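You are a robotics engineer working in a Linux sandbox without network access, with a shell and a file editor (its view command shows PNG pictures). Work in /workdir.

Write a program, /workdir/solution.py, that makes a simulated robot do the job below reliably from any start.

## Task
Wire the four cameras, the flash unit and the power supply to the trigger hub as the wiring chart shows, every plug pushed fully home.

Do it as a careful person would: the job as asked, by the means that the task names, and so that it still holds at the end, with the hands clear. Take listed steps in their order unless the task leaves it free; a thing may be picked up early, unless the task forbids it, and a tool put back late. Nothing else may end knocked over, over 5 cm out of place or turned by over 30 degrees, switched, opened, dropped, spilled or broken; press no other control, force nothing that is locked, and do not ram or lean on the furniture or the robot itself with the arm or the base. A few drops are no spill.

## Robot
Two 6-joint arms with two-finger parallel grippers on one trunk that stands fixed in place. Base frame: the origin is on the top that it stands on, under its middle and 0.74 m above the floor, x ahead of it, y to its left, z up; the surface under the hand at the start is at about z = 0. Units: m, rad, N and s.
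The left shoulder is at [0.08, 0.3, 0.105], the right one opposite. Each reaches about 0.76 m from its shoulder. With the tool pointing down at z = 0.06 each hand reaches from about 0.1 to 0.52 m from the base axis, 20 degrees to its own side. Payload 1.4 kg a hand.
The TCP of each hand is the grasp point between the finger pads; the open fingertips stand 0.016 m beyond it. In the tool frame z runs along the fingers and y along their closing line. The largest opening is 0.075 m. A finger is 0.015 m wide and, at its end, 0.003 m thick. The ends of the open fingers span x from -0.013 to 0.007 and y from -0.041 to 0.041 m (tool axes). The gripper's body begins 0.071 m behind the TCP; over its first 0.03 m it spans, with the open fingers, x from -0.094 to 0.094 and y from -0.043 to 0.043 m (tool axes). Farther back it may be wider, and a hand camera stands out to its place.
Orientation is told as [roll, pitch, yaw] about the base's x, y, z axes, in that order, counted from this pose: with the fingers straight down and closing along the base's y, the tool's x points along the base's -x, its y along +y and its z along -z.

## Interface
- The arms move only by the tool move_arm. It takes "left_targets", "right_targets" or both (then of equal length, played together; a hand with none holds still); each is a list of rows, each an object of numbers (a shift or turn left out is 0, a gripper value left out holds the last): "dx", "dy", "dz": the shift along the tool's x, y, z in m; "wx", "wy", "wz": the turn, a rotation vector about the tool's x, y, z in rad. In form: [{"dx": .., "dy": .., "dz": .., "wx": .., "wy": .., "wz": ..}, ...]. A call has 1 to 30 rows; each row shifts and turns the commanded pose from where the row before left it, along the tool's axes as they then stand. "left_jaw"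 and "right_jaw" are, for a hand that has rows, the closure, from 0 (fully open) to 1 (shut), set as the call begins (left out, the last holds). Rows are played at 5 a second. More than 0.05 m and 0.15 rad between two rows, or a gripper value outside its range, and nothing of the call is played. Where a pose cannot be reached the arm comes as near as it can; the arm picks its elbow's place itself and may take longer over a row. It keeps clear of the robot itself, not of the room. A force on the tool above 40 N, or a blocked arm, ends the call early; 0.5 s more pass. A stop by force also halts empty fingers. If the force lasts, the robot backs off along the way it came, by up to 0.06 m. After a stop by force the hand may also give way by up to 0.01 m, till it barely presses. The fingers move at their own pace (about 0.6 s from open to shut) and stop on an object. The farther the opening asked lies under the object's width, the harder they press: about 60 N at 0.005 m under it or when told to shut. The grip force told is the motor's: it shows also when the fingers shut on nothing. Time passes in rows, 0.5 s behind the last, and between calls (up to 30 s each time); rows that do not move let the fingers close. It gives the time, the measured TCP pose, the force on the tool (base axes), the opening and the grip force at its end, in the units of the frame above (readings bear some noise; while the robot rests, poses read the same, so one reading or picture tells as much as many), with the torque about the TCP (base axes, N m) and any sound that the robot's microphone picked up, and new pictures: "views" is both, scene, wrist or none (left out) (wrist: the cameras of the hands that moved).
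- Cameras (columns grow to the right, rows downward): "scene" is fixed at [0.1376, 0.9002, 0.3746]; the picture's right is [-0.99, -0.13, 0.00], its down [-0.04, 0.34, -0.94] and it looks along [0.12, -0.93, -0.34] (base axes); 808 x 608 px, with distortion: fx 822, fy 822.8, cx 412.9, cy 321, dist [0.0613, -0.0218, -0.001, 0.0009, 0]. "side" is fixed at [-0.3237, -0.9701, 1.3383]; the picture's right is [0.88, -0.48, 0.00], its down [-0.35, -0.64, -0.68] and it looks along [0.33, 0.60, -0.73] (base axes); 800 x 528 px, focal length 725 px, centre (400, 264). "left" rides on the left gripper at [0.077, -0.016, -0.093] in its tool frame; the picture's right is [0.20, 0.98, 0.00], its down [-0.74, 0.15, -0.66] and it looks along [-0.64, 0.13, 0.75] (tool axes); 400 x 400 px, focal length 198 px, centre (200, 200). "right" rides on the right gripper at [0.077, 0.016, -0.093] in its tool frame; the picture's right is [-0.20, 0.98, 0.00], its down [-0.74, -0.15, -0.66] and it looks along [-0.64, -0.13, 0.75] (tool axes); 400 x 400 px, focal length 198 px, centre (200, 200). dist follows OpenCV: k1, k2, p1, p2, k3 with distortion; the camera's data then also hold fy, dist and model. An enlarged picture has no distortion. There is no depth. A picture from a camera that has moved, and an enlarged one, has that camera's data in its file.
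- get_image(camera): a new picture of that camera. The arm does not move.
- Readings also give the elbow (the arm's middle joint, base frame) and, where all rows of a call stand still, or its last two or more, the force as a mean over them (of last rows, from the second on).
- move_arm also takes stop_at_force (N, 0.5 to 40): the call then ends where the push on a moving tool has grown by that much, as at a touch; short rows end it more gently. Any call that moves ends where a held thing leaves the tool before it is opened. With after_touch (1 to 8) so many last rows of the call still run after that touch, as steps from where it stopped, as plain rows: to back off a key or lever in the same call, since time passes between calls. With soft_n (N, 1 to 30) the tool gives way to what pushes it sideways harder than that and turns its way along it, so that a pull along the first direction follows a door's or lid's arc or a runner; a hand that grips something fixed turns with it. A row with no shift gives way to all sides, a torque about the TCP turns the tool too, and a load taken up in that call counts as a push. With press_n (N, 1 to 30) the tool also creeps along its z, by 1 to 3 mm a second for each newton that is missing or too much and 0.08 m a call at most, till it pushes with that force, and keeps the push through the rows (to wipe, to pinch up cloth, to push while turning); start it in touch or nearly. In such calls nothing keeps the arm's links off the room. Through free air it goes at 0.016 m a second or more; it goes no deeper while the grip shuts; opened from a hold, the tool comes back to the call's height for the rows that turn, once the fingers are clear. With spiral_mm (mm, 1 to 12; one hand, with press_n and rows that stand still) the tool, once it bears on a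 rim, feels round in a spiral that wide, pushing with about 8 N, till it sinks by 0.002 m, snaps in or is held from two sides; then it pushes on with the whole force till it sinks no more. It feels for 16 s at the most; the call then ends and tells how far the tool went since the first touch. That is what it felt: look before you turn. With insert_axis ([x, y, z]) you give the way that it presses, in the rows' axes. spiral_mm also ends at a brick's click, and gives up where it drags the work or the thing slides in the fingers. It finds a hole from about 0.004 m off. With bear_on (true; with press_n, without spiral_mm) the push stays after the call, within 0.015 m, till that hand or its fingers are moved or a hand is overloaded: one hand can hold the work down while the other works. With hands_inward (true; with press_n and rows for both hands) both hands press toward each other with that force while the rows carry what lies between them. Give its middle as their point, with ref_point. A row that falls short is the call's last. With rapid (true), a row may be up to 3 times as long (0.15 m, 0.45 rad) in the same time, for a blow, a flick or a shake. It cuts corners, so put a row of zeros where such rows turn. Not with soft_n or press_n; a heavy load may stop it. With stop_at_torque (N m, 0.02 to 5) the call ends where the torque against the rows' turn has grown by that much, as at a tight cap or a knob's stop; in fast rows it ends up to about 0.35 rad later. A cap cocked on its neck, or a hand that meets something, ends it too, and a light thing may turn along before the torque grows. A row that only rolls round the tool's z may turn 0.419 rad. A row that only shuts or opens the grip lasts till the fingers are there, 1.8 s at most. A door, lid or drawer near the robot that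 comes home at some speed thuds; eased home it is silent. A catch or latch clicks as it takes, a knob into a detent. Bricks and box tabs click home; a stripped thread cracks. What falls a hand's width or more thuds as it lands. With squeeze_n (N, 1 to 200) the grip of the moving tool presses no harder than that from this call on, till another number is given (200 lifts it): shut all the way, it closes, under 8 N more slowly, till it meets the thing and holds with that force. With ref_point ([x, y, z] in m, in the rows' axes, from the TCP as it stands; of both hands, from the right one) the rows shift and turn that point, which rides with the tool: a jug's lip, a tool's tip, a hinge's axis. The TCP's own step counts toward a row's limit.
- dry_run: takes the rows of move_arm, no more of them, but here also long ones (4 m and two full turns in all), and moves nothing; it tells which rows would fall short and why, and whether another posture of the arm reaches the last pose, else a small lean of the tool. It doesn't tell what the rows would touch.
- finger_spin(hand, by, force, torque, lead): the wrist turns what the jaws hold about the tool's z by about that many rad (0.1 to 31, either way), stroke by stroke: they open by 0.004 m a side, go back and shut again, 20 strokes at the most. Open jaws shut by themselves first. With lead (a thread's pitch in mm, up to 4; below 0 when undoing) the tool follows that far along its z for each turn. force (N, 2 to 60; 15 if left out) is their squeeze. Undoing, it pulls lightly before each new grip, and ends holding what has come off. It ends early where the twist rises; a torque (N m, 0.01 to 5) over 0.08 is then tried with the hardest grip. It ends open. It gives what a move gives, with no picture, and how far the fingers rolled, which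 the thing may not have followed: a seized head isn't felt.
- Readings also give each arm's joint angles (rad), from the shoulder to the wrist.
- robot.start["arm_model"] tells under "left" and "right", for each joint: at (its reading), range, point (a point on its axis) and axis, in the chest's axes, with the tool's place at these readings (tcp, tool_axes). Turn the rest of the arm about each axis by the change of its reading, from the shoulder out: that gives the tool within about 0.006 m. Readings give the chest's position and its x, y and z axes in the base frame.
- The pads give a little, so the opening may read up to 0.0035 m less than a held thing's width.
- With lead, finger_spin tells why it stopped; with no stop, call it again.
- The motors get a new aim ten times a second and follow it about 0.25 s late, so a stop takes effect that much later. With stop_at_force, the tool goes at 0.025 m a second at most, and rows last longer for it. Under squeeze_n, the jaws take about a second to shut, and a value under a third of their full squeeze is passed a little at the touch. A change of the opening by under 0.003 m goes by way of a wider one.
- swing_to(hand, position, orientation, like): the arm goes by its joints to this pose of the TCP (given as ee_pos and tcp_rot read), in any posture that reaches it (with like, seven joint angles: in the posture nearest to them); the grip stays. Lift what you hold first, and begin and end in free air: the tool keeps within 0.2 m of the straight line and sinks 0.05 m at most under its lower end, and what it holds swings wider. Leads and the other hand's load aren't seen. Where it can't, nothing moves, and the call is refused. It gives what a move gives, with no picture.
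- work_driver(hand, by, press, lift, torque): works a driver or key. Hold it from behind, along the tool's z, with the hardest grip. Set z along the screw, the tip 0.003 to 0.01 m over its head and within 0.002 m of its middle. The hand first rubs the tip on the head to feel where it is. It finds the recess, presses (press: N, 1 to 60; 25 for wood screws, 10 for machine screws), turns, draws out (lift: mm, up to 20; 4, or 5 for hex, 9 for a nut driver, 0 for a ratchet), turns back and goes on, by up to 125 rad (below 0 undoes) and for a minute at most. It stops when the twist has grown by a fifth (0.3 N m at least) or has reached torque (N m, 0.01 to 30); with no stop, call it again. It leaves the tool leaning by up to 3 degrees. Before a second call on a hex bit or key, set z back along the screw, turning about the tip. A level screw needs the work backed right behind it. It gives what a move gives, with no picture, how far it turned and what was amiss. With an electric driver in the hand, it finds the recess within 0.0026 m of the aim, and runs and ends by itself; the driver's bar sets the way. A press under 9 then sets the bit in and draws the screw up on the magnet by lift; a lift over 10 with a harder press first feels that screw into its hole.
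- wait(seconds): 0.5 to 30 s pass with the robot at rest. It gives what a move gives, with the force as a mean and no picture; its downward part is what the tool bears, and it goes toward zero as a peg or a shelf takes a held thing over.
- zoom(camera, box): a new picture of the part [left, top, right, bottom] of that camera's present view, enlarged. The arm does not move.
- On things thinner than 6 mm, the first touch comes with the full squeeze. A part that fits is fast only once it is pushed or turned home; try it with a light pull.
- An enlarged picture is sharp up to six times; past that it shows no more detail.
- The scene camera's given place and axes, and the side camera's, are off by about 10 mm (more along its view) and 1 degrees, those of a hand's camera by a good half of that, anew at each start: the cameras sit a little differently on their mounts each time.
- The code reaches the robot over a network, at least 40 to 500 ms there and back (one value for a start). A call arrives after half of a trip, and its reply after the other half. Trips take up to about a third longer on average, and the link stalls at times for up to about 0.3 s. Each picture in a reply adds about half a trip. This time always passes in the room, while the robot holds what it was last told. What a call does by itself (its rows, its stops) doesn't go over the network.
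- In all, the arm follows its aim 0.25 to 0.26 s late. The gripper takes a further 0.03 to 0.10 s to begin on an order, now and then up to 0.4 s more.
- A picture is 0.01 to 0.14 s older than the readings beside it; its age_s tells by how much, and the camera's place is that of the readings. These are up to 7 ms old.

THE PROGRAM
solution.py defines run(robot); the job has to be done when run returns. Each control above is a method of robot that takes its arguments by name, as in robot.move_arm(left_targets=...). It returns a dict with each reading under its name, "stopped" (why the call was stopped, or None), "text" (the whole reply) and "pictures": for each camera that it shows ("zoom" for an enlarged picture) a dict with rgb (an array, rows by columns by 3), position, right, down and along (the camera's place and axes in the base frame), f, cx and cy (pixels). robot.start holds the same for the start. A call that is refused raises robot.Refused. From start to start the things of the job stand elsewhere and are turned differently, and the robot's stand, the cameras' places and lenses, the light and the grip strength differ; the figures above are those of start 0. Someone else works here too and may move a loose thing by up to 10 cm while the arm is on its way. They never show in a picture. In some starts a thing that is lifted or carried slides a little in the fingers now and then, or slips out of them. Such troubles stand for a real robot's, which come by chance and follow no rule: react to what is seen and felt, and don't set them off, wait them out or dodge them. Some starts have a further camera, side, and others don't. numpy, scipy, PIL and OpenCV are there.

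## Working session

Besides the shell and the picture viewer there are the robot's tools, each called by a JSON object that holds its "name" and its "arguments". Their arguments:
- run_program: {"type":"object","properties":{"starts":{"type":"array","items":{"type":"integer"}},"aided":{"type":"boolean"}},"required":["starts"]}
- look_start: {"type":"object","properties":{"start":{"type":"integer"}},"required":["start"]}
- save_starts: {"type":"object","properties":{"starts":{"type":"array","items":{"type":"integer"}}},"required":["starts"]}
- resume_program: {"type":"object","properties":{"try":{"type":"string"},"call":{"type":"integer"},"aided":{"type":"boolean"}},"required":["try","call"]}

Start 0 reads:
clock: 0.0
left_ee_pos: [0.3963, 0.2945, 0.1155]
left_tcp_rot: [-0.01, 0.016, 0.0]
left_wrist_force: [-0.1, 0.3, -0.5]
left_moment: [-0.02, 0.0, 0.01]
left_grip_width: 0.075
left_grip_force: 0.0
left_joint angles: [0.01, 0.438, 0.0, 1.33, 1.389, 1.56, 0.01]
left_elbow: [0.1899, 0.2998, 0.3448]
right_ee_pos: [0.399, -0.2949, 0.12]
right_tcp_rot: [0.012, 0.017, -0.002]
right_wrist_force: [-0.5, 0.2, -0.3]
right_moment: [-0.02, 0.01, 0.06]
right_grip_width: 0.0749
right_grip_force: 0.1
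right_joint angles: [0.009, 0.454, 0.0, 1.29, 1.415, 1.559, 0.01]
right_elbow: [0.1969, -0.2982, 0.338]
chest position: [0.0, 0.0001, 0.105]
chest axes: [[1.0, 0.0, 0.0], [0.0, 1.0, 0.0], [0.0, 0.0, 1.0]]
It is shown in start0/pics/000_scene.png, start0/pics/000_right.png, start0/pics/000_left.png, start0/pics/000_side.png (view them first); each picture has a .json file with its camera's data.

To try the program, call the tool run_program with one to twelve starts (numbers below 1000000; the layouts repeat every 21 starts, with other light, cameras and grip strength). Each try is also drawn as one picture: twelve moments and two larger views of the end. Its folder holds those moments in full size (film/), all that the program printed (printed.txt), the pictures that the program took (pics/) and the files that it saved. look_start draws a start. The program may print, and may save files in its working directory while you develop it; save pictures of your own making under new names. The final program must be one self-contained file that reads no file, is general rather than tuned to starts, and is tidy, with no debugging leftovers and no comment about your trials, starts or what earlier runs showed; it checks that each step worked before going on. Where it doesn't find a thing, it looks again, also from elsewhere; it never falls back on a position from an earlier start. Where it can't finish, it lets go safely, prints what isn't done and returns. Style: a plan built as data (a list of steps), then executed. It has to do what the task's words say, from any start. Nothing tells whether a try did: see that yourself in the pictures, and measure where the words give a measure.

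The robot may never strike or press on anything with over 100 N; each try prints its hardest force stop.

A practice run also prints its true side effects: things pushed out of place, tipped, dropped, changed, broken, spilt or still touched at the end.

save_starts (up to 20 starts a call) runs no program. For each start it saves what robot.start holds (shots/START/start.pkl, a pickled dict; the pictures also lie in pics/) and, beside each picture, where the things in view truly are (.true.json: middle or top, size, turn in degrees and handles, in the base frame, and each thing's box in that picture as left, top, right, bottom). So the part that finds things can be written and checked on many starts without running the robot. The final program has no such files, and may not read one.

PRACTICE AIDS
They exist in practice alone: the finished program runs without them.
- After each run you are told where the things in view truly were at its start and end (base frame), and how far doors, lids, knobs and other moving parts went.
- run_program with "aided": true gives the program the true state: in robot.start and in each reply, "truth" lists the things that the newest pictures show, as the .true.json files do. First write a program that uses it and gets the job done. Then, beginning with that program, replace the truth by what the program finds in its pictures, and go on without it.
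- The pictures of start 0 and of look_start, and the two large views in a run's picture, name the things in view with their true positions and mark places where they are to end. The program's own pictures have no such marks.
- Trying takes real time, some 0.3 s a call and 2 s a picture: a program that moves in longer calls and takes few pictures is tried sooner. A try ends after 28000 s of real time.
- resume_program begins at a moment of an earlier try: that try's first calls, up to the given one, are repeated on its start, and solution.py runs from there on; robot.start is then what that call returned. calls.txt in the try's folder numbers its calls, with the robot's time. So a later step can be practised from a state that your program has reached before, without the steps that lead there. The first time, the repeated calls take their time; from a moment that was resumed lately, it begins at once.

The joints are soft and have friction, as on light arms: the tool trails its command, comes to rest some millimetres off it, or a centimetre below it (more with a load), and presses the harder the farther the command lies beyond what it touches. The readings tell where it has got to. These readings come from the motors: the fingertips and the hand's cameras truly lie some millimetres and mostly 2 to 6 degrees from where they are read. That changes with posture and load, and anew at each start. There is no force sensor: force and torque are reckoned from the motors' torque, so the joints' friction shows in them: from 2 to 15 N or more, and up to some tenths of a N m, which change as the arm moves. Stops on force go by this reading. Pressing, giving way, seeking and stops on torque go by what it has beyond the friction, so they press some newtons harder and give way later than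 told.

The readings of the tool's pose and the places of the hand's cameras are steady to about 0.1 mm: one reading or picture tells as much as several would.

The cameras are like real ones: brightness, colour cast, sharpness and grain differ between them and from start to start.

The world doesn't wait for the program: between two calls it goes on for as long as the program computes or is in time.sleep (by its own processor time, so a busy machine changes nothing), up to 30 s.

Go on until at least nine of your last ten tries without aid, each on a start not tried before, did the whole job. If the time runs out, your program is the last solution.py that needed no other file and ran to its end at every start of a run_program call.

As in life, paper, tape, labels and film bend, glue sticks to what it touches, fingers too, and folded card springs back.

```bash
cd /workdir; ls -laR . | head -60; cat start0/pics/*.json; nproc; free -g
```

```text
.:
total 16
drwxr-xr-x  4 agent agent 4096 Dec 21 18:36 .
drwxr-xr-x 22 root  root  4096 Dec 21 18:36 ..
drwxr-xr-x  2 agent agent 4096 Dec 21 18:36 pics
drwxr-xr-x  3 agent agent 4096 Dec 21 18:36 start0

./pics:
total 8
drwxr-xr-x 2 agent agent 4096 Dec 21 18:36 .
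drwxr-xr-x 4 agent agent 4096 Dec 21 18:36 ..

./start0:
total 12
drwxr-xr-x 3 agent agent 4096 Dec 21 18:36 .
drwxr-xr-x 4 agent agent 4096 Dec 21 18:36 ..
drwxr-xr-x 2 agent agent 4096 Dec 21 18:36 pics

./start0/pics:
total 1636
drwxr-xr-x 2 agent agent   4096 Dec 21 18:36 .
drwxr-xr-x 3 agent agent   4096 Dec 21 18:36 ..
-rw-r--r-- 1 agent agent    198 Jan  1  1970 000_left.json
-rw-r--r-- 1 agent agent 196591 Jan  1  1970 000_left.png
-rw-r--r-- 1 agent agent    199 Jan  1  1970 000_right.json
-rw-r--r-- 1 agent agent 192145 Jan  1  1970 000_right.png
-rw-r--r-- 1 agent agent    277 Jan  1  1970 000_scene.json
-rw-r--r-- 1 agent agent 670352 Jan  1  1970 000_scene.png
-rw-r--r-- 1 agent agent    198 Jan  1  1970 000_side.json
-rw-r--r-- 1 agent agent 588681 Jan  1  1970 000_side.png
{"position": [0.3205, 0.2797, 0.2095], "right": [-0.204, 0.9789, -0.0081], "down": [0.7481, 0.1612, 0.6437], "along": [0.6314, 0.1252, -0.7653], "f": 197.9, "cx": 200.0, "cy": 200.0, "age_s": 0.102}{"position": [0.3242, -0.2799, 0.2152], "right": [0.2042, 0.9789, 0.0078], "down": [0.7495, -0.1615, 0.642], "along": [0.6297, -0.1253, -0.7666], "f": 197.9, "cx": 200.0, "cy": 200.0, "age_s": 0.106}{"position": [0.1376, 0.9002, 0.3746], "right": [-0.9919, -0.1267, 0.0], "down": [-0.0433, 0.3392, -0.9397], "along": [0.1191, -0.9321, -0.3419], "f": 822.0, "cx": 412.9, "cy": 321.0, "fy": 822.8, "dist": [0.0613, -0.0218, -0.001, 0.0009, 0], "model": "radial", "age_s": 0.071}{"position": [-0.3237, -0.9701, 1.3383], "right": [0.8757, -0.4829, 0.0], "down": [-0.353, -0.6401, -0.6823], "along": [0.3295, 0.5975, -0.731], "f": 725.3, "cx": 400.0, "cy": 264.0, "age_s": 0.093}2
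               total        used        free      shared  buff/cache   available
Mem:               3           0           3           0           0           3
Swap:              0           0           0
```

View /workdir/start0/pics/000_scene.png

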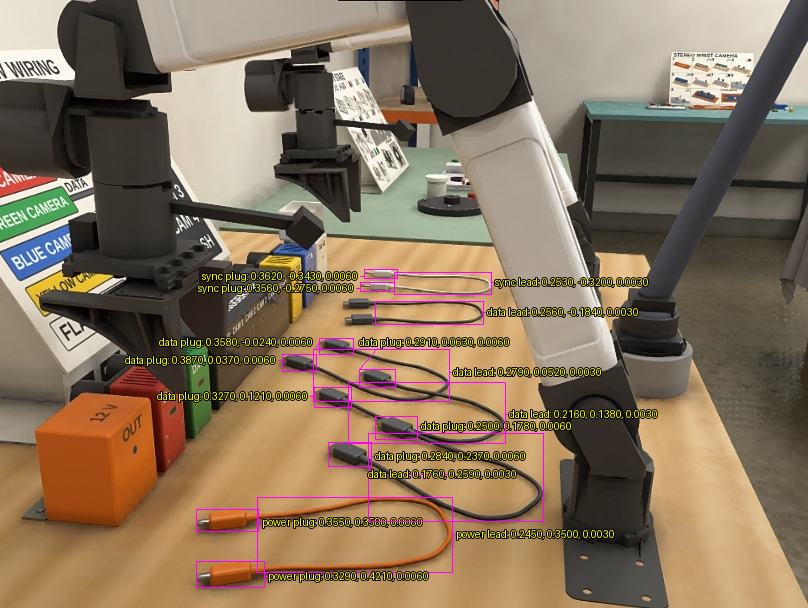

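View /workdir/start0/pics/000_right.png

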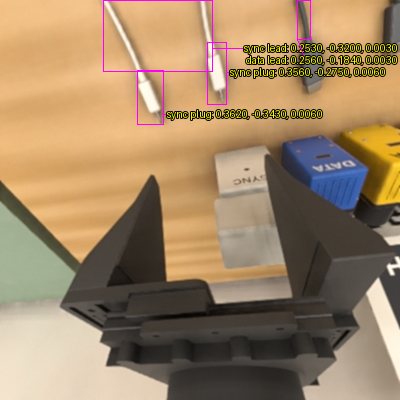

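View /workdir/start0/pics/000_left.png

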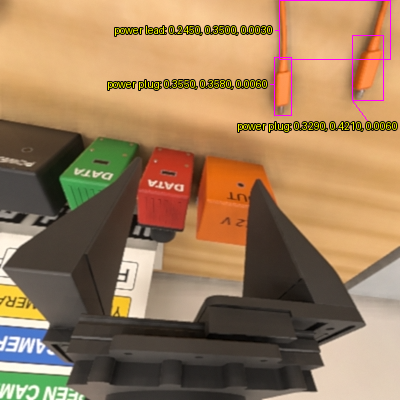

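View /workdir/start0/pics/000_side.png

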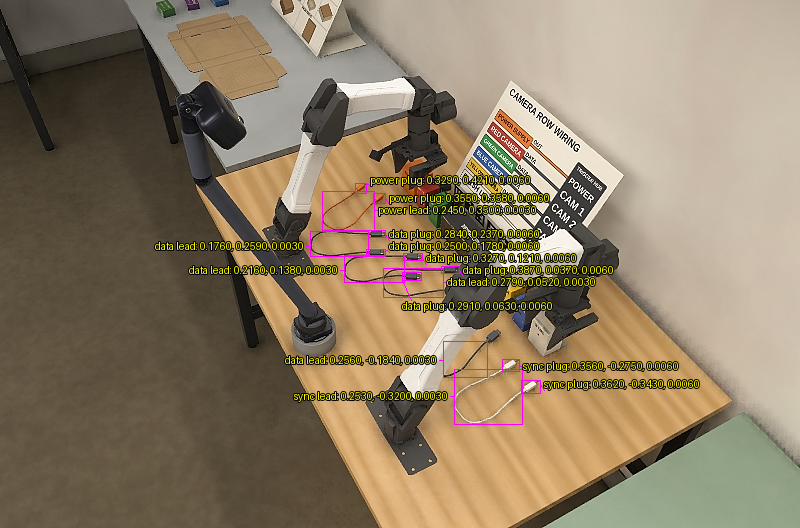

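{"name": "save_starts", "arguments": {"starts": [0,1,2,3,4,5,6,7,8,9,10,11,12,13,14,15,16,17,18,19]}}

```text
shots/0: start.pkl, pics/000_scene.true.json, pics/000_right.true.json, pics/000_left.true.json, pics/000_side.true.json
shots/1: start.pkl, pics/000_scene.true.json, pics/000_right.true.json, pics/000_left.true.json, pics/000_side.true.json
shots/2: start.pkl, pics/000_scene.true.json, pics/000_right.true.json, pics/000_left.true.json, pics/000_side.true.json
shots/3: start.pkl, pics/000_scene.true.json, pics/000_right.true.json, pics/000_left.true.json, pics/000_side.true.json
shots/4: start.pkl, pics/000_scene.true.json, pics/000_right.true.json, pics/000_left.true.json, pics/000_side.true.json
shots/5: start.pkl, pics/000_scene.true.json, pics/000_right.true.json, pics/000_left.true.json, pics/000_side.true.json
shots/6: start.pkl, pics/000_scene.true.json, pics/000_right.true.json, pics/000_left.true.json, pics/000_side.true.json
shots/7: start.pkl, pics/000_scene.true.json, pics/000_right.true.json, pics/000_left.true.json, pics/000_side.true.json
shots/8: start.pkl, pics/000_scene.true.json, pics/000_right.true.json, pics/000_left.true.json, pics/000_side.true.json
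shots/9: start.pkl, pics/000_scene.true.json, pics/000_right.true.json, pics/000_left.true.json, pics/000_side.true.json
shots/10: start.pkl, pics/000_scene.true.json, pics/000_right.true.json, pics/000_left.true.json, pics/000_side.true.json
shots/11: start.pkl, pics/000_scene.true.json, pics/000_right.true.json, pics/000_left.true.json, pics/000_side.true.json
shots/12: start.pkl, pics/000_scene.true.json, pics/000_right.true.json, pics/000_left.true.json, pics/000_side.true.json
shots/13: start.pkl, pics/000_scene.true.json, pics/000_right.true.json, pics/000_left.true.json, pics/000_side.true.json
shots/14: start.pkl, pics/000_scene.true.json, pics/000_right.true.json, pics/000_left.true.json, pics/000_side.true.json
shots/15: start.pkl, pics/000_scene.true.json, pics/000_right.true.json, pics/000_left.true.json, pics/000_side.true.json
shots/16: start.pkl, pics/000_scene.true.json, pics/000_right.true.json, pics/000_left.true.json, pics/000_side.true.json
shots/17: start.pkl, pics/000_scene.true.json, pics/000_right.true.json, pics/000_left.true.json, pics/000_side.true.json
shots/18: start.pkl, pics/000_scene.true.json, pics/000_right.true.json, pics/000_left.true.json, pics/000_side.true.json
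shots/19: start.pkl, pics/000_scene.true.json, pics/000_right.true.json, pics/000_left.true.json, pics/000_side.true.json
```

```bash
cd /workdir; ls -R shots | head -50; python -c "import sys,numpy,scipy,cv2,PIL;print(sys.version,numpy.__version__,scipy.__version__,cv2.__version__,PIL.__version__)"; pip list 2>/dev/null
```

```text
shots:
0
1
10
11
12
13
14
15
16
17
18
19
2
3
4
5
6
7
8
9

shots/0:
pics
start.pkl

shots/0/pics:
000_left.json
000_left.png
000_left.true.json
000_right.json
000_right.png
000_right.true.json
000_scene.json
000_scene.png
000_scene.true.json
000_side.json
000_side.png
000_side.true.json

shots/1:
pics
start.pkl

shots/1/pics:
000_left.json
000_left.png
000_left.true.json
000_right.json
000_right.png
3.13.15 (main, Aug  5 2026, 12:25:43) [GCC 15.3.0] 2.3.5 1.16.1 4.12.0 12.3.0
```

```bash
cd /workdir; cat shots/0/pics/000_side.true.json; echo; echo; cat shots/0/pics/000_scene.true.json; echo; python - <<'E'
import pickle,numpy as np
s=pickle.load(open('shots/0/start.pkl','rb'))
for k,v in s.items():
    if k=='pictures':
        for c,p in v.items(): print(c,{a:(b if a!='rgb' else b.shape) for a,b in p.items()})
    else: print(k,repr(v))
E
```

```text
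{"time_s": 0.0, "things": [{"name": "power lead", "centre": [0.245, 0.35, 0.003], "corners": [[0.187, 0.364, 0.002], [0.203, 0.301, 0.002], [0.335, 0.35, 0.006], [0.309, 0.413, 0.006]], "top_z": 0.006, "box": [322, 191, 374, 230]}, {"name": "power plug", "centre": [0.329, 0.421, 0.006], "size": [0.012, 0.012, 0.046], "yaw": -68.0, "tilt": 90, "foot_top_z": [0.0, 0.012], "box": [355, 183, 366, 193]}, {"name": "power plug", "centre": [0.355, 0.358, 0.006], "size": [0.012, 0.012, 0.046], "yaw": -68.0, "tilt": 90, "foot_top_z": [0.0, 0.012], "box": [373, 193, 385, 203]}, {"name": "sync lead", "centre": [0.253, -0.32, 0.003], "corners": [[0.198, -0.294, 0.002], [0.199, -0.355, 0.002], [0.339, -0.345, 0.006], [0.332, -0.278, 0.006]], "top_z": 0.006, "box": [454, 369, 522, 424]}, {"name": "sync plug", "centre": [0.356, -0.275, 0.006], "size": [0.012, 0.012, 0.051], "yaw": -84.0, "tilt": 90, "foot_top_z": [0.0, 0.012], "box": [502, 359, 519, 371]}, {"name": "sync plug", "centre": [0.362, -0.343, 0.006], "size": [0.012, 0.012, 0.051], "yaw": -84.0, "tilt": 90, "foot_top_z": [0.0, 0.012], "box": [521, 380, 540, 393]}, {"name": "data lead", "centre": [0.176, 0.259, 0.003], "corners": [[0.113, 0.262, 0.002], [0.232, 0.188, 0.006], [0.266, 0.247, 0.006], [0.147, 0.312, 0.002]], "top_z": 0.006, "box": [310, 231, 368, 256]}, {"name": "data plug", "centre": [0.284, 0.237, 0.006], "size": [0.017, 0.011, 0.046], "yaw": -120.0, "tilt": 90, "foot_top_z": [0.0, 0.011], "box": [368, 230, 385, 237]}, {"name": "data plug", "centre": [0.25, 0.178, 0.006], "size": [0.017, 0.011, 0.046], "yaw": -120.0, "tilt": 90, "foot_top_z": [0.0, 0.011], "box": [366, 249, 385, 256]}, {"name": "data lead", "centre": [0.216, 0.138, 0.003], "corners": [[0.15, 0.137, 0.002], [0.273, 0.074, 0.006], [0.309, 0.132, 0.006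], [0.184, 0.187, 0.002]], "top_z": 0.006, "box": [344, 255, 404, 282]}, {"name": "data plug", "centre": [0.327, 0.121, 0.006], "size": [0.017, 0.011, 0.046], "yaw": -122.0, "tilt": 90, "foot_top_z": [0.0, 0.011], "box": [403, 253, 422, 260]}, {"name": "data plug", "centre": [0.291, 0.063, 0.006], "size": [0.017, 0.011, 0.046], "yaw": -122.0, "tilt": 90, "foot_top_z": [0.0, 0.011], "box": [402, 272, 421, 280]}, {"name": "data lead", "centre": [0.279, 0.052, 0.003], "corners": [[0.215, 0.05, 0.002], [0.339, -0.015, 0.006], [0.368, 0.046, 0.006], [0.25, 0.104, 0.002]], "top_z": 0.006, "box": [383, 268, 443, 297]}, {"name": "data plug", "centre": [0.387, 0.037, 0.006], "size": [0.017, 0.011, 0.046], "yaw": -116.0, "tilt": 90, "foot_top_z": [0.0, 0.011], "box": [441, 266, 459, 273]}, {"name": "data plug", "centre": [0.358, -0.024, 0.006], "size": [0.017, 0.011, 0.046], "yaw": -116.0, "tilt": 90, "foot_top_z": [0.0, 0.011]}, {"name": "data lead", "centre": [0.256, -0.184, 0.003], "corners": [[0.197, -0.168, 0.002], [0.209, -0.227, 0.002], [0.345, -0.195, 0.006], [0.327, -0.13, 0.006]], "top_z": 0.006, "box": [443, 341, 487, 377]}]}

{"time_s": 0.0, "things": [{"name": "power lead", "centre": [0.245, 0.35, 0.003], "corners": [[0.187, 0.364, 0.002], [0.203, 0.301, 0.002], [0.335, 0.35, 0.006], [0.309, 0.413, 0.006]], "top_z": 0.006, "box": [257, 497, 452, 572]}, {"name": "power plug", "centre": [0.329, 0.421, 0.006], "size": [0.012, 0.012, 0.046], "yaw": -68.0, "tilt": 90, "foot_top_z": [0.0, 0.012], "box": [196, 561, 264, 587]}, {"name": "power plug", "centre": [0.355, 0.358, 0.006], "size": [0.012, 0.012, 0.046], "yaw": -68.0, "tilt": 90, "foot_top_z": [0.0, 0.012], "box": [196, 509, 258, 531]}, {"name": "sync lead", "centre": [0.253, -0.32, 0.003], "corners": [[0.198, -0.294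, 0.002], [0.199, -0.355, 0.002], [0.339, -0.345, 0.006], [0.332, -0.278, 0.006]], "top_z": 0.006, "box": [394, 272, 491, 294]}, {"name": "sync plug", "centre": [0.356, -0.275, 0.006], "size": [0.012, 0.012, 0.051], "yaw": -84.0, "tilt": 90, "foot_top_z": [0.0, 0.012], "box": [360, 282, 394, 291]}, {"name": "sync plug", "centre": [0.362, -0.343, 0.006], "size": [0.012, 0.012, 0.051], "yaw": -84.0, "tilt": 90, "foot_top_z": [0.0, 0.012], "box": [364, 269, 397, 278]}, {"name": "data lead", "centre": [0.176, 0.259, 0.003], "corners": [[0.113, 0.262, 0.002], [0.232, 0.188, 0.006], [0.266, 0.247, 0.006], [0.147, 0.312, 0.002]], "top_z": 0.006, "box": [368, 433, 543, 521]}, {"name": "data plug", "centre": [0.284, 0.237, 0.006], "size": [0.017, 0.011, 0.046], "yaw": -120.0, "tilt": 90, "foot_top_z": [0.0, 0.011], "box": [328, 442, 371, 466]}, {"name": "data plug", "centre": [0.25, 0.178, 0.006], "size": [0.017, 0.011, 0.046], "yaw": -120.0, "tilt": 90, "foot_top_z": [0.0, 0.011], "box": [375, 416, 417, 439]}, {"name": "data lead", "centre": [0.216, 0.138, 0.003], "corners": [[0.15, 0.137, 0.002], [0.273, 0.074, 0.006], [0.309, 0.132, 0.006], [0.184, 0.187, 0.002]], "top_z": 0.006, "box": [348, 382, 505, 443]}, {"name": "data plug", "centre": [0.327, 0.121, 0.006], "size": [0.017, 0.011, 0.046], "yaw": -122.0, "tilt": 90, "foot_top_z": [0.0, 0.011], "box": [314, 387, 351, 407]}, {"name": "data plug", "centre": [0.291, 0.063, 0.006], "size": [0.017, 0.011, 0.046], "yaw": -122.0, "tilt": 90, "foot_top_z": [0.0, 0.011], "box": [359, 369, 395, 387]}, {"name": "data lead", "centre": [0.279, 0.052, 0.003], "corners": [[0.215, 0.05, 0.002], [0.339, -0.015, 0.006], [0.368, 0.046, 0.006], [0.25, 0.104, 0.002]], "top_z": 0.006, "box": [313, 349, 449, 401]}, {"name": "data plug", "centre":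 [0.387, 0.037, 0.006], "size": [0.017, 0.011, 0.046], "yaw": -116.0, "tilt": 90, "foot_top_z": [0.0, 0.011], "box": [282, 354, 316, 371]}, {"name": "data plug", "centre": [0.358, -0.024, 0.006], "size": [0.017, 0.011, 0.046], "yaw": -116.0, "tilt": 90, "foot_top_z": [0.0, 0.011], "box": [319, 338, 353, 354]}, {"name": "data lead", "centre": [0.256, -0.184, 0.003], "corners": [[0.197, -0.168, 0.002], [0.209, -0.227, 0.002], [0.345, -0.195, 0.006], [0.327, -0.13, 0.006]], "top_z": 0.006, "box": [375, 301, 483, 324]}]}
stopped None
text 'clock: 0.0\nleft_ee_pos: [0.3963, 0.2945, 0.1155]\nleft_tcp_rot: [-0.01, 0.016, 0.0]\nleft_wrist_force: [-0.1, 0.3, -0.5]\nleft_moment: [-0.02, 0.0, 0.01]\nleft_grip_width: 0.075\nleft_grip_force: 0.0\nleft_joint angles: [0.01, 0.438, 0.0, 1.33, 1.389, 1.56, 0.01]\nleft_elbow: [0.1899, 0.2998, 0.3448]\nright_ee_pos: [0.399, -0.2949, 0.12]\nright_tcp_rot: [0.012, 0.017, -0.002]\nright_wrist_force: [-0.5, 0.2, -0.3]\nright_moment: [-0.02, 0.01, 0.06]\nright_grip_width: 0.0749\nright_grip_force: 0.1\nright_joint angles: [0.009, 0.454, 0.0, 1.29, 1.415, 1.559, 0.01]\nright_elbow: [0.1969, -0.2982, 0.338]\nchest position: [0.0, 0.0001, 0.105]\nchest axes: [[1.0, 0.0, 0.0], [0.0, 1.0, 0.0], [0.0, 0.0, 1.0]]'
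clock 0.0
left_ee_pos [0.3963, 0.2945, 0.1155]
left_tcp_rot [-0.01, 0.016, 0.0]
left_wrist_force [-0.1, 0.3, -0.5]
left_moment [-0.02, 0.0, 0.01]
left_grip_width 0.075
left_grip_force 0.0
left_joint angles [0.01, 0.438, 0.0, 1.33, 1.389, 1.56, 0.01]
left_elbow [0.1899, 0.2998, 0.3448]
right_ee_pos [0.399, -0.2949, 0.12]
right_tcp_rot [0.012, 0.017, -0.002]
right_wrist_force [-0.5, 0.2, -0.3]
right_moment [-0.02, 0.01, 0.06]
right_grip_width 0.0749
right_grip_force 0.1
right_joint angles [0.009, 0.454, 0.0, 1.29, 1.415, 1.559, 0.01]
right_elbow [0.1969, -0.2982, 0.338]
chest position [0.0, 0.0001, 0.105]
chest axes [[1.0, 0.0, 0.0], [0.0, 1.0, 0.0], [0.0, 0.0, 1.0]]
scene {'position': array([0.1376, 0.9002, 0.3746]), 'right': array([-0.9919, -0.1267,  0.    ]), 'down': array([-0.0433,  0.3392, -0.9397]), 'along': array([ 0.1191, -0.9321, -0.3419]), 'f': 822.0, 'cx': 412.9, 'cy': 321.0, 'fy': 822.8, 'dist': array([ 0.0613, -0.0218, -0.001 ,  0.0009,  0.    ]), 'model': 'radial', 'age_s': 0.071, 'rgb': (608, 808, 3)}
right {'position': array([ 0.3242, -0.2799,  0.2152]), 'right': array([0.2042, 0.9789, 0.0078]), 'down': array([ 0.7495, -0.1615,  0.642 ]), 'along': array([ 0.6297, -0.1253, -0.7666]), 'f': 197.9, 'cx': 200.0, 'cy': 200.0, 'age_s': 0.106, 'rgb': (400, 400, 3)}
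left {'position': array([0.3205, 0.2797, 0.2095]), 'right': array([-0.204 ,  0.9789, -0.0081]), 'down': array([0.7481, 0.1612, 0.6437]), 'along': array([ 0.6314,  0.1252, -0.7653]), 'f': 197.9, 'cx': 200.0, 'cy': 200.0, 'age_s': 0.102, 'rgb': (400, 400, 3)}
side {'position': array([-0.3237, -0.9701,  1.3383]), 'right': array([ 0.8757, -0.4829,  0.    ]), 'down': array([-0.353 , -0.6401, -0.6823]), 'along': array([ 0.3295,  0.5975, -0.731 ]), 'f': 725.3, 'cx': 400.0, 'cy': 264.0, 'age_s': 0.093, 'rgb': (528, 800, 3)}
arm_model {'left': {'at': [0.00977, 0.43843, 0.0, 1.32907, 1.38928, 1.55963, 0.01047], 'range': [[-2.58309, 3.01942], [-1.53589, 2.05949], [0.0, 0.0], [0.03491, 3.05433], [-1.53589, 1.53589], [0.03491, 3.10669], [-2.05949, 2.05949]], 'point': [[0.06, 0.3, -0.0409], [0.08, 0.2998, 0.0], [0.08, 0.2998, 0.0], [0.192, 0.2987, 0.2391], [0.444, 0.2962, 0.2501], [0.4824, 0.2958, 0.1755], [0.4424, 0.2958, 0.1408]], 'axis': [[0.0, 0.0, -1.0], [0.0098, 1.0, 0.0], [0.0, 0.0, 0.0], [0.0098, 1.0, 0.0], [0.0098, 1.0, 0.0], [0.9998, -0.0098, -0.0152], [0.0153, 0.0109, 0.9998]], 'slides': [False, False, False, False, False, False, False], 'tcp': [0.3964, 0.2944, 0.0105], 'tool_axes': [[-0.9999, -0.0006, 0.0153], [-0.0008, 0.9999, -0.0109], [-0.0153, -0.0109, -0.9998]]}, 'right': {'at': [0.00785, 0.45291, 0.0, 1.28997, 1.41581, 1.55858, 0.00977], 'range': [[-2.58309, 3.01942], [-1.53589, 2.05949], [0.0, 0.0], [0.03491, 3.05433], [-1.53589, 1.53589], [0.03491, 3.10669], [-2.05949, 2.05949]], 'point': [[0.06, -0.3, -0.0409], [0.08, -0.2998, 0.0], [0.08, -0.2998, 0.0], [0.1955, -0.2989, 0.2374], [0.4472, -0.2969, 0.2546], [0.4854, -0.2966, 0.1799], [0.4453, -0.2965, 0.1453]], 'axis': [[0.0, 0.0, 1.0], [-0.0079, 1.0, 0.0], [0.0, 0.0, 0.0], [-0.0079, 1.0, 0.0], [-0.0079, 1.0, 0.0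], [-0.9998, -0.0079, 0.0171], [-0.0172, 0.0121, -0.9998]], 'slides': [False, False, False, False, False, False, False], 'tcp': [0.399, -0.2949, 0.0151], 'tool_axes': [[-0.9999, 0.0018, 0.0172], [0.002, 0.9999, 0.0121], [-0.0172, 0.0121, -0.9998]]}}
```

```bash
cd /workdir; mkdir -p v; python - <<'E'
import pickle,numpy as np,cv2
ims=[]
for i in range(20):
    s=pickle.load(open(f'shots/{i}/start.pkl','rb'))
    p=s['pictures']
    print(i,list(p),p['scene']['position'],p['scene']['along'],p['scene']['f'],p['scene']['rgb'].shape, p['left']['f'],p['left']['rgb'].shape,s['left_ee_pos'],s['right_ee_pos'])
    im=cv2.resize(p['scene']['rgb'],(640,480),interpolation=cv2.INTER_AREA)[:,:,::-1].copy()
    cv2.putText(im,str(i),(5,30),0,1,(0,0,255),2)
    ims.append(im)
for k in range(0,20,6):
    a=ims[k:k+6]
    while len(a)<6:a.append(a[0]*0)
    cv2.imwrite(f'v/sc{k}.png',np.vstack([np.hstack(a[:3]),np.hstack(a[3:])]))
E
```

```text
0 ['scene', 'right', 'left', 'side'] [0.1376 0.9002 0.3746] [ 0.1191 -0.9321 -0.3419] 822.0 (608, 808, 3) 197.9 (400, 400, 3) [0.3963, 0.2945, 0.1155] [0.399, -0.2949, 0.12]
1 ['scene', 'right', 'left', 'side'] [0.2072 0.8051 0.5309] [-0.0056 -0.8812 -0.4728] 775.3 (608, 808, 3) 197.9 (400, 400, 3) [0.396, 0.2947, 0.1226] [0.3984, -0.2944, 0.1208]
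2 ['scene', 'right', 'left', 'side'] [-0.0428 -0.8143  0.3401] [ 0.3835  0.8787 -0.2843] 832.9 (608, 808, 3) 197.9 (400, 400, 3) [0.3982, 0.2948, 0.1167] [0.3979, -0.2954, 0.1219]
3 ['scene', 'right', 'left', 'side'] [-0.1045  0.2563  1.3825] [ 0.2746 -0.146  -0.9504] 838.7 (608, 808, 3) 197.9 (400, 400, 3) [0.3983, 0.2951, 0.1166] [0.3982, -0.2949, 0.1223]
4 ['scene', 'right', 'left', 'side'] [0.1967 0.9493 0.3978] [ 0.0719 -0.9332 -0.352 ] 728.7 (608, 808, 3) 197.9 (400, 400, 3) [0.3991, 0.2947, 0.1149] [0.3978, -0.2948, 0.1203]
5 ['scene', 'right', 'left', 'side'] [ 0.1316 -0.824   0.3691] [ 0.1496  0.935  -0.3214] 838.7 (608, 808, 3) 197.9 (400, 400, 3) [0.3965, 0.2951, 0.124] [0.3973, -0.2952, 0.1223]
6 ['scene', 'right', 'left', 'side'] [0.1196 0.02   1.0611] [ 0.179   0.0508 -0.9825] 714.2 (608, 808, 3) 197.9 (400, 400, 3) [0.397, 0.2949, 0.1154] [0.3987, -0.2947, 0.121]
7 ['scene', 'right', 'left', 'side'] [ 0.2042 -0.8443  0.386 ] [ 0.0667  0.9347 -0.3491] 838.7 (608, 808, 3) 197.9 (400, 400, 3) [0.3981, 0.2949, 0.1158] [0.3988, -0.2947, 0.1207]
8 ['scene', 'right', 'left', 'side'] [0.0415 0.8518 0.414 ] [ 0.2222 -0.8931 -0.3911] 838.7 (608, 808, 3) 197.9 (400, 400, 3) [0.3978, 0.295, 0.1162] [0.3975, -0.2951, 0.121]
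9 ['scene', 'right', 'left', 'side'] [0.2053 0.7706 0.4507] [ 0.0042 -0.9336 -0.3582] 821.6 (608, 808, 3) 197.9 (400, 400, 3) [0.3978, 0.2947, 0.1264] [0.394, -0.2952, 0.1271]
10 ['scene', 'right', 'left', 'side'] [ 0.0568 -0.8453  0.3448] [ 0.2702  0.9072 -0.3226] 832.0 (608, 808, 3) 197.9 (400, 400, 3) [0.3982, 0.2946, 0.1262] [0.3962, -0.2958, 0.1261]
11 ['scene', 'right', 'left', 'side'] [0.0226 0.0498 1.0205] [ 0.2936  0.0178 -0.9558] 735.7 (608, 808, 3) 197.9 (400, 400, 3) [0.3976, 0.2941, 0.1154] [0.3991, -0.2947, 0.1204]
12 ['scene', 'right', 'left', 'side'] [ 0.0411 -0.7314  0.4072] [ 0.2788  0.8821 -0.3796] 794.0 (608, 808, 3) 197.9 (400, 400, 3) [0.3975, 0.295, 0.1154] [0.3985, -0.2949, 0.121]
13 ['scene', 'right', 'left', 'side'] [0.1809 0.8662 0.3368] [ 0.021  -0.962  -0.2723] 838.7 (608, 808, 3) 197.9 (400, 400, 3) [0.3979, 0.2951, 0.1156] [0.3984, -0.2949, 0.1206]
14 ['scene', 'right', 'left', 'side'] [0.1998 0.8664 0.3226] [-0.0109 -0.9648 -0.2628] 838.7 (608, 808, 3) 197.9 (400, 400, 3) [0.3964, 0.2945, 0.1159] [0.3978, -0.2945, 0.121]
15 ['scene', 'right', 'left', 'side'] [0.0588 0.0494 1.0443] [ 0.2167 -0.0392 -0.9755] 669.4 (608, 808, 3) 197.9 (400, 400, 3) [0.3937, 0.2945, 0.1207] [0.3988, -0.2956, 0.1211]
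16 ['scene', 'right', 'left', 'side'] [ 0.0574 -0.7828  0.4335] [ 0.2437  0.8859 -0.3948] 821.1 (608, 808, 3) 197.9 (400, 400, 3) [0.3996, 0.2946, 0.1105] [0.3983, -0.2951, 0.1208]
17 ['scene', 'right', 'left', 'side'] [ 0.037  -0.7497  0.4445] [ 0.2679  0.8633 -0.4278] 756.6 (608, 808, 3) 197.9 (400, 400, 3) [0.3949, 0.2952, 0.1203] [0.3954, -0.2953, 0.1252]
18 ['scene', 'right', 'left', 'side'] [0.1905 0.8981 0.3706] [ 0.0491 -0.9394 -0.3394] 822.8 (608, 808, 3) 197.9 (400, 400, 3) [0.3976, 0.2947, 0.1297] [0.3947, -0.2946, 0.1281]
19 ['scene', 'right', 'left', 'side'] [ 0.1301 -0.0139  1.0362] [ 0.0852  0.0891 -0.9924] 577.4 (608, 808, 3) 197.9 (400, 400, 3) [0.3968, 0.2945, 0.1181] [0.396, -0.2948, 0.1239]
```

View /workdir/v/sc0.png

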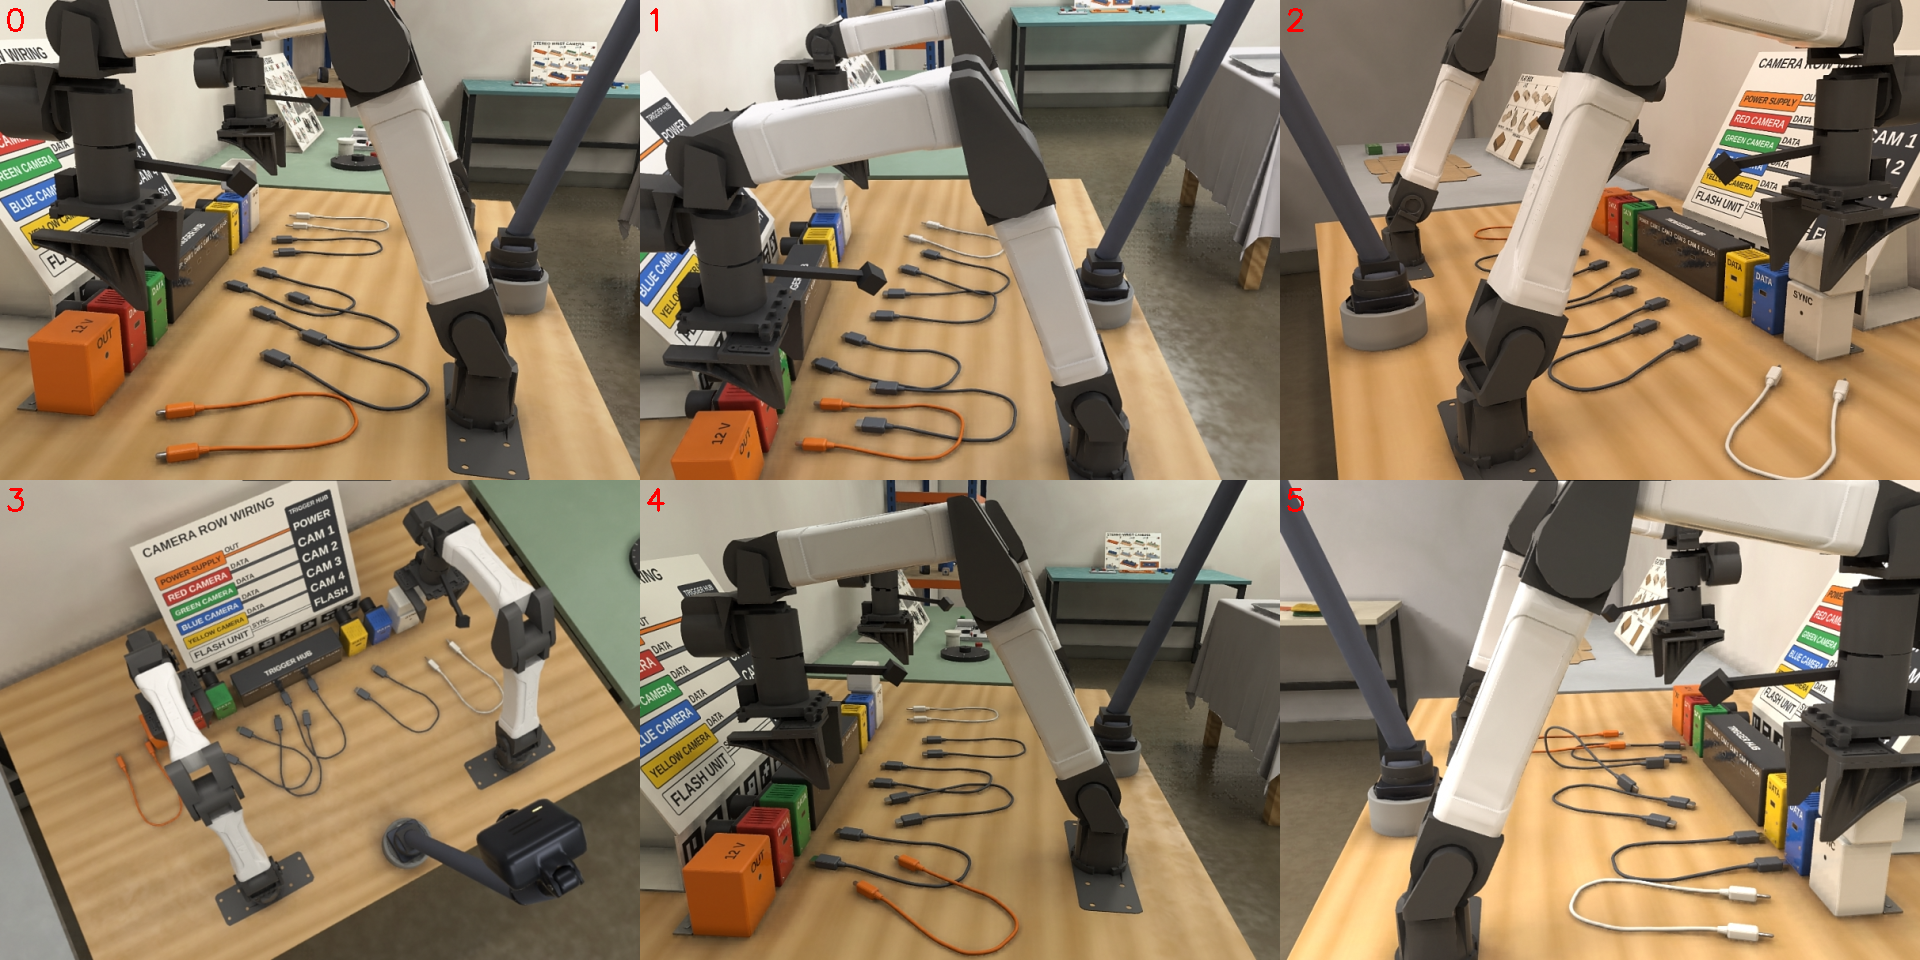

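View /workdir/v/sc6.png

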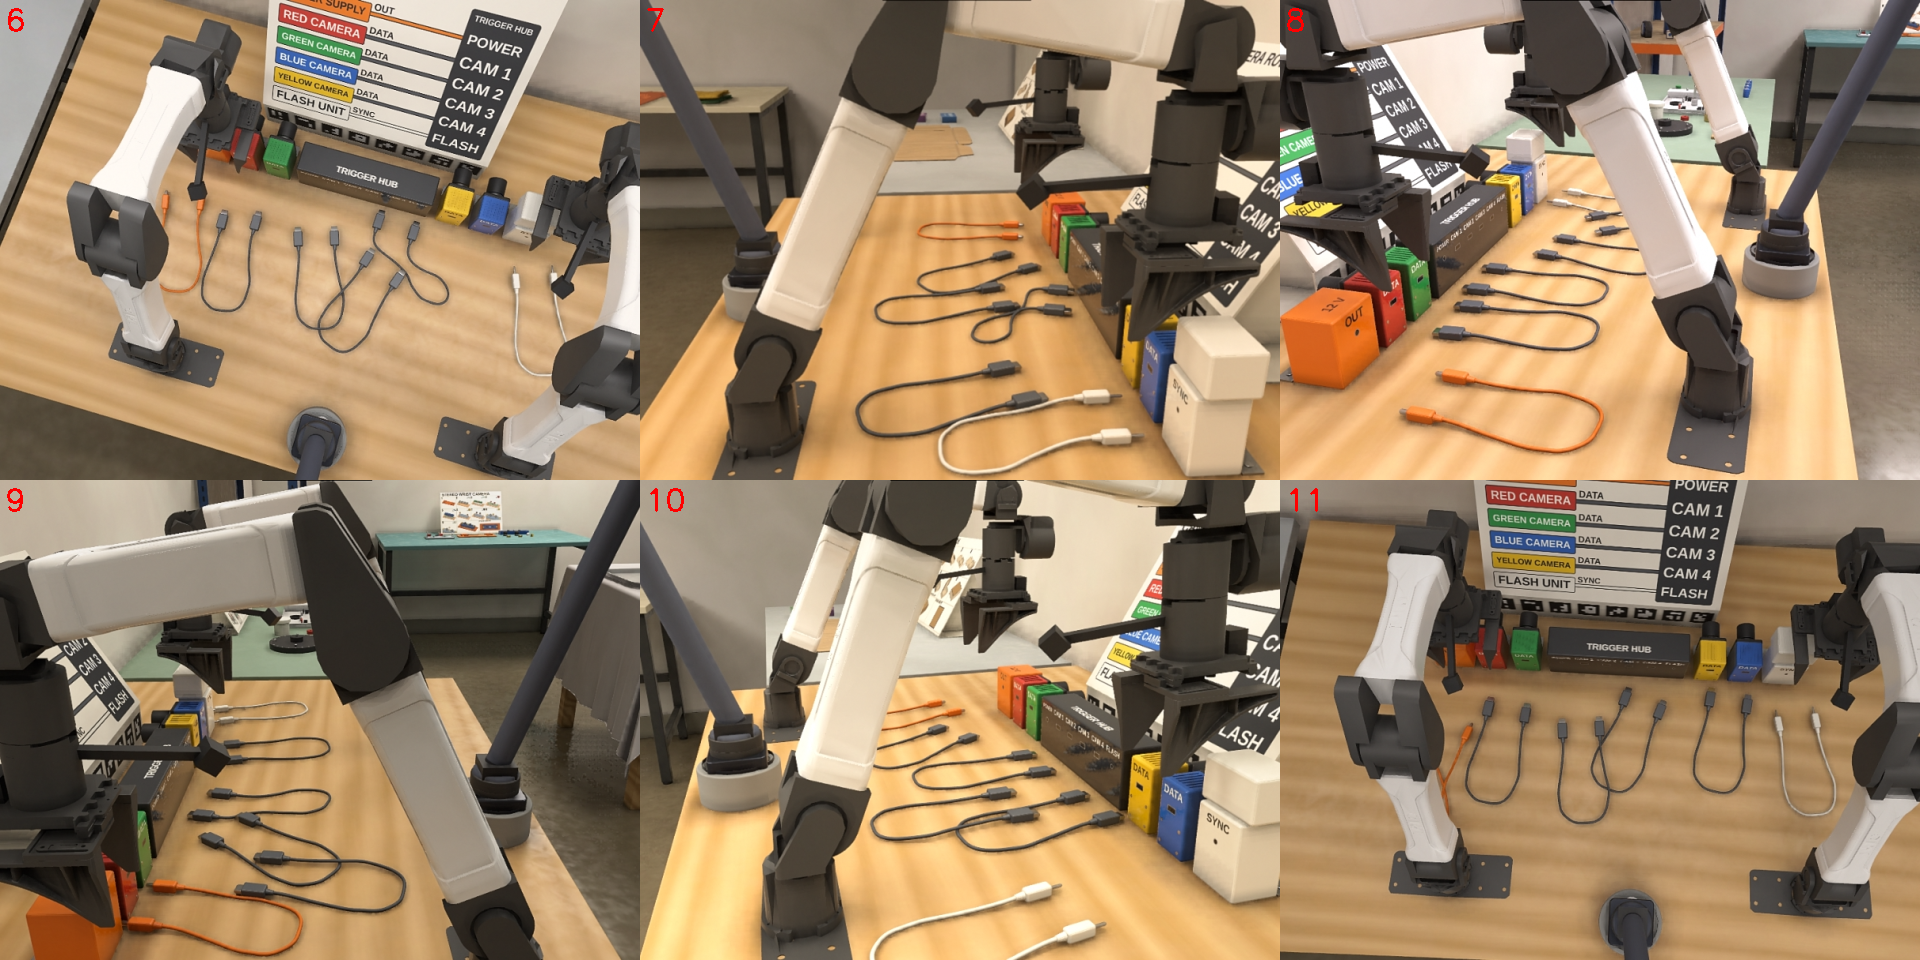

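```bash
cd /workdir; python - <<'E'
import pickle,numpy as np,cv2
ims=[]
for i in range(20):
    s=pickle.load(open(f'shots/{i}/start.pkl','rb'))
    p=s['pictures']
    print(i,p['side']['position'],p['side']['along'],p['side']['f'],p['side']['rgb'].shape)
    im=p['side']['rgb'][:,:,::-1].copy()
    im=cv2.resize(im,(660,436),interpolation=cv2.INTER_AREA)
    cv2.putText(im,str(i),(5,30),0,1,(0,0,255),2)
    ims.append(im)
for k in range(0,20,9):
    a=ims[k:k+9]
    while len(a)<9:a.append(a[0]*0)
    cv2.imwrite(f'v/si{k}.png',np.vstack([np.hstack(a[:3]),np.hstack(a[3:6]),np.hstack(a[6:])]))
E
```

```text
0 [-0.3237 -0.9701  1.3383] [ 0.3295  0.5975 -0.731 ] 725.3 (528, 800, 3)
1 [-0.3454 -0.6751  0.9793] [ 0.4639  0.5732 -0.6755] 725.3 (528, 800, 3)
2 [-0.3395 -0.6756  1.033 ] [ 0.4607  0.5389 -0.7052] 725.3 (528, 800, 3)
3 [-0.2639 -0.4757  0.7008] [ 0.6236  0.4942 -0.6058] 653.5 (528, 800, 3)
4 [-0.0979  0.4243  1.3356] [ 0.2606 -0.2099 -0.9423] 725.3 (528, 800, 3)
5 [-0.0292  0.6634  1.1927] [ 0.246  -0.4761 -0.8443] 725.3 (528, 800, 3)
6 [-0.2978 -0.6452  1.0514] [ 0.4238  0.5378 -0.7288] 725.3 (528, 800, 3)
7 [-0.0231  0.0376  0.9907] [ 0.3307 -0.0586 -0.9419] 578.5 (528, 800, 3)
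8 [-0.4995 -0.7681  1.3556] [ 0.5012  0.4723 -0.7251] 725.3 (528, 800, 3)
9 [-0.1072 -0.135   1.3908] [ 0.3107  0.0627 -0.9484] 725.3 (528, 800, 3)
10 [-0.1042  0.3538  0.8552] [ 0.3559 -0.4503 -0.8189] 550.8 (528, 800, 3)
11 [0.0315 0.8273 0.4272] [ 0.2817 -0.862  -0.4214] 725.3 (528, 800, 3)
12 [-0.2317 -0.9057  1.3754] [ 0.2865  0.5846 -0.7591] 725.3 (528, 800, 3)
13 [-0.3282 -0.5455  1.1199] [ 0.4526  0.4725 -0.7562] 725.3 (528, 800, 3)
14 [-0.5591 -0.8122  1.312 ] [ 0.5163  0.4902 -0.7023] 725.3 (528, 800, 3)
15 [-0.3091 -0.6263  1.0672] [ 0.4305  0.5181 -0.7391] 725.3 (528, 800, 3)
16 [-0.6635 -0.8767  1.1836] [ 0.5542  0.5581 -0.6175] 725.3 (528, 800, 3)
17 [-0.5401 -0.7441  1.342 ] [ 0.508   0.4535 -0.7323] 725.3 (528, 800, 3)
18 [ 0.0173 -0.7965  0.425 ] [ 0.3165  0.8696 -0.3789] 719.3 (528, 800, 3)
19 [-0.2014 -0.945   1.3778] [ 0.2619  0.5889 -0.7646] 725.3 (528, 800, 3)
```

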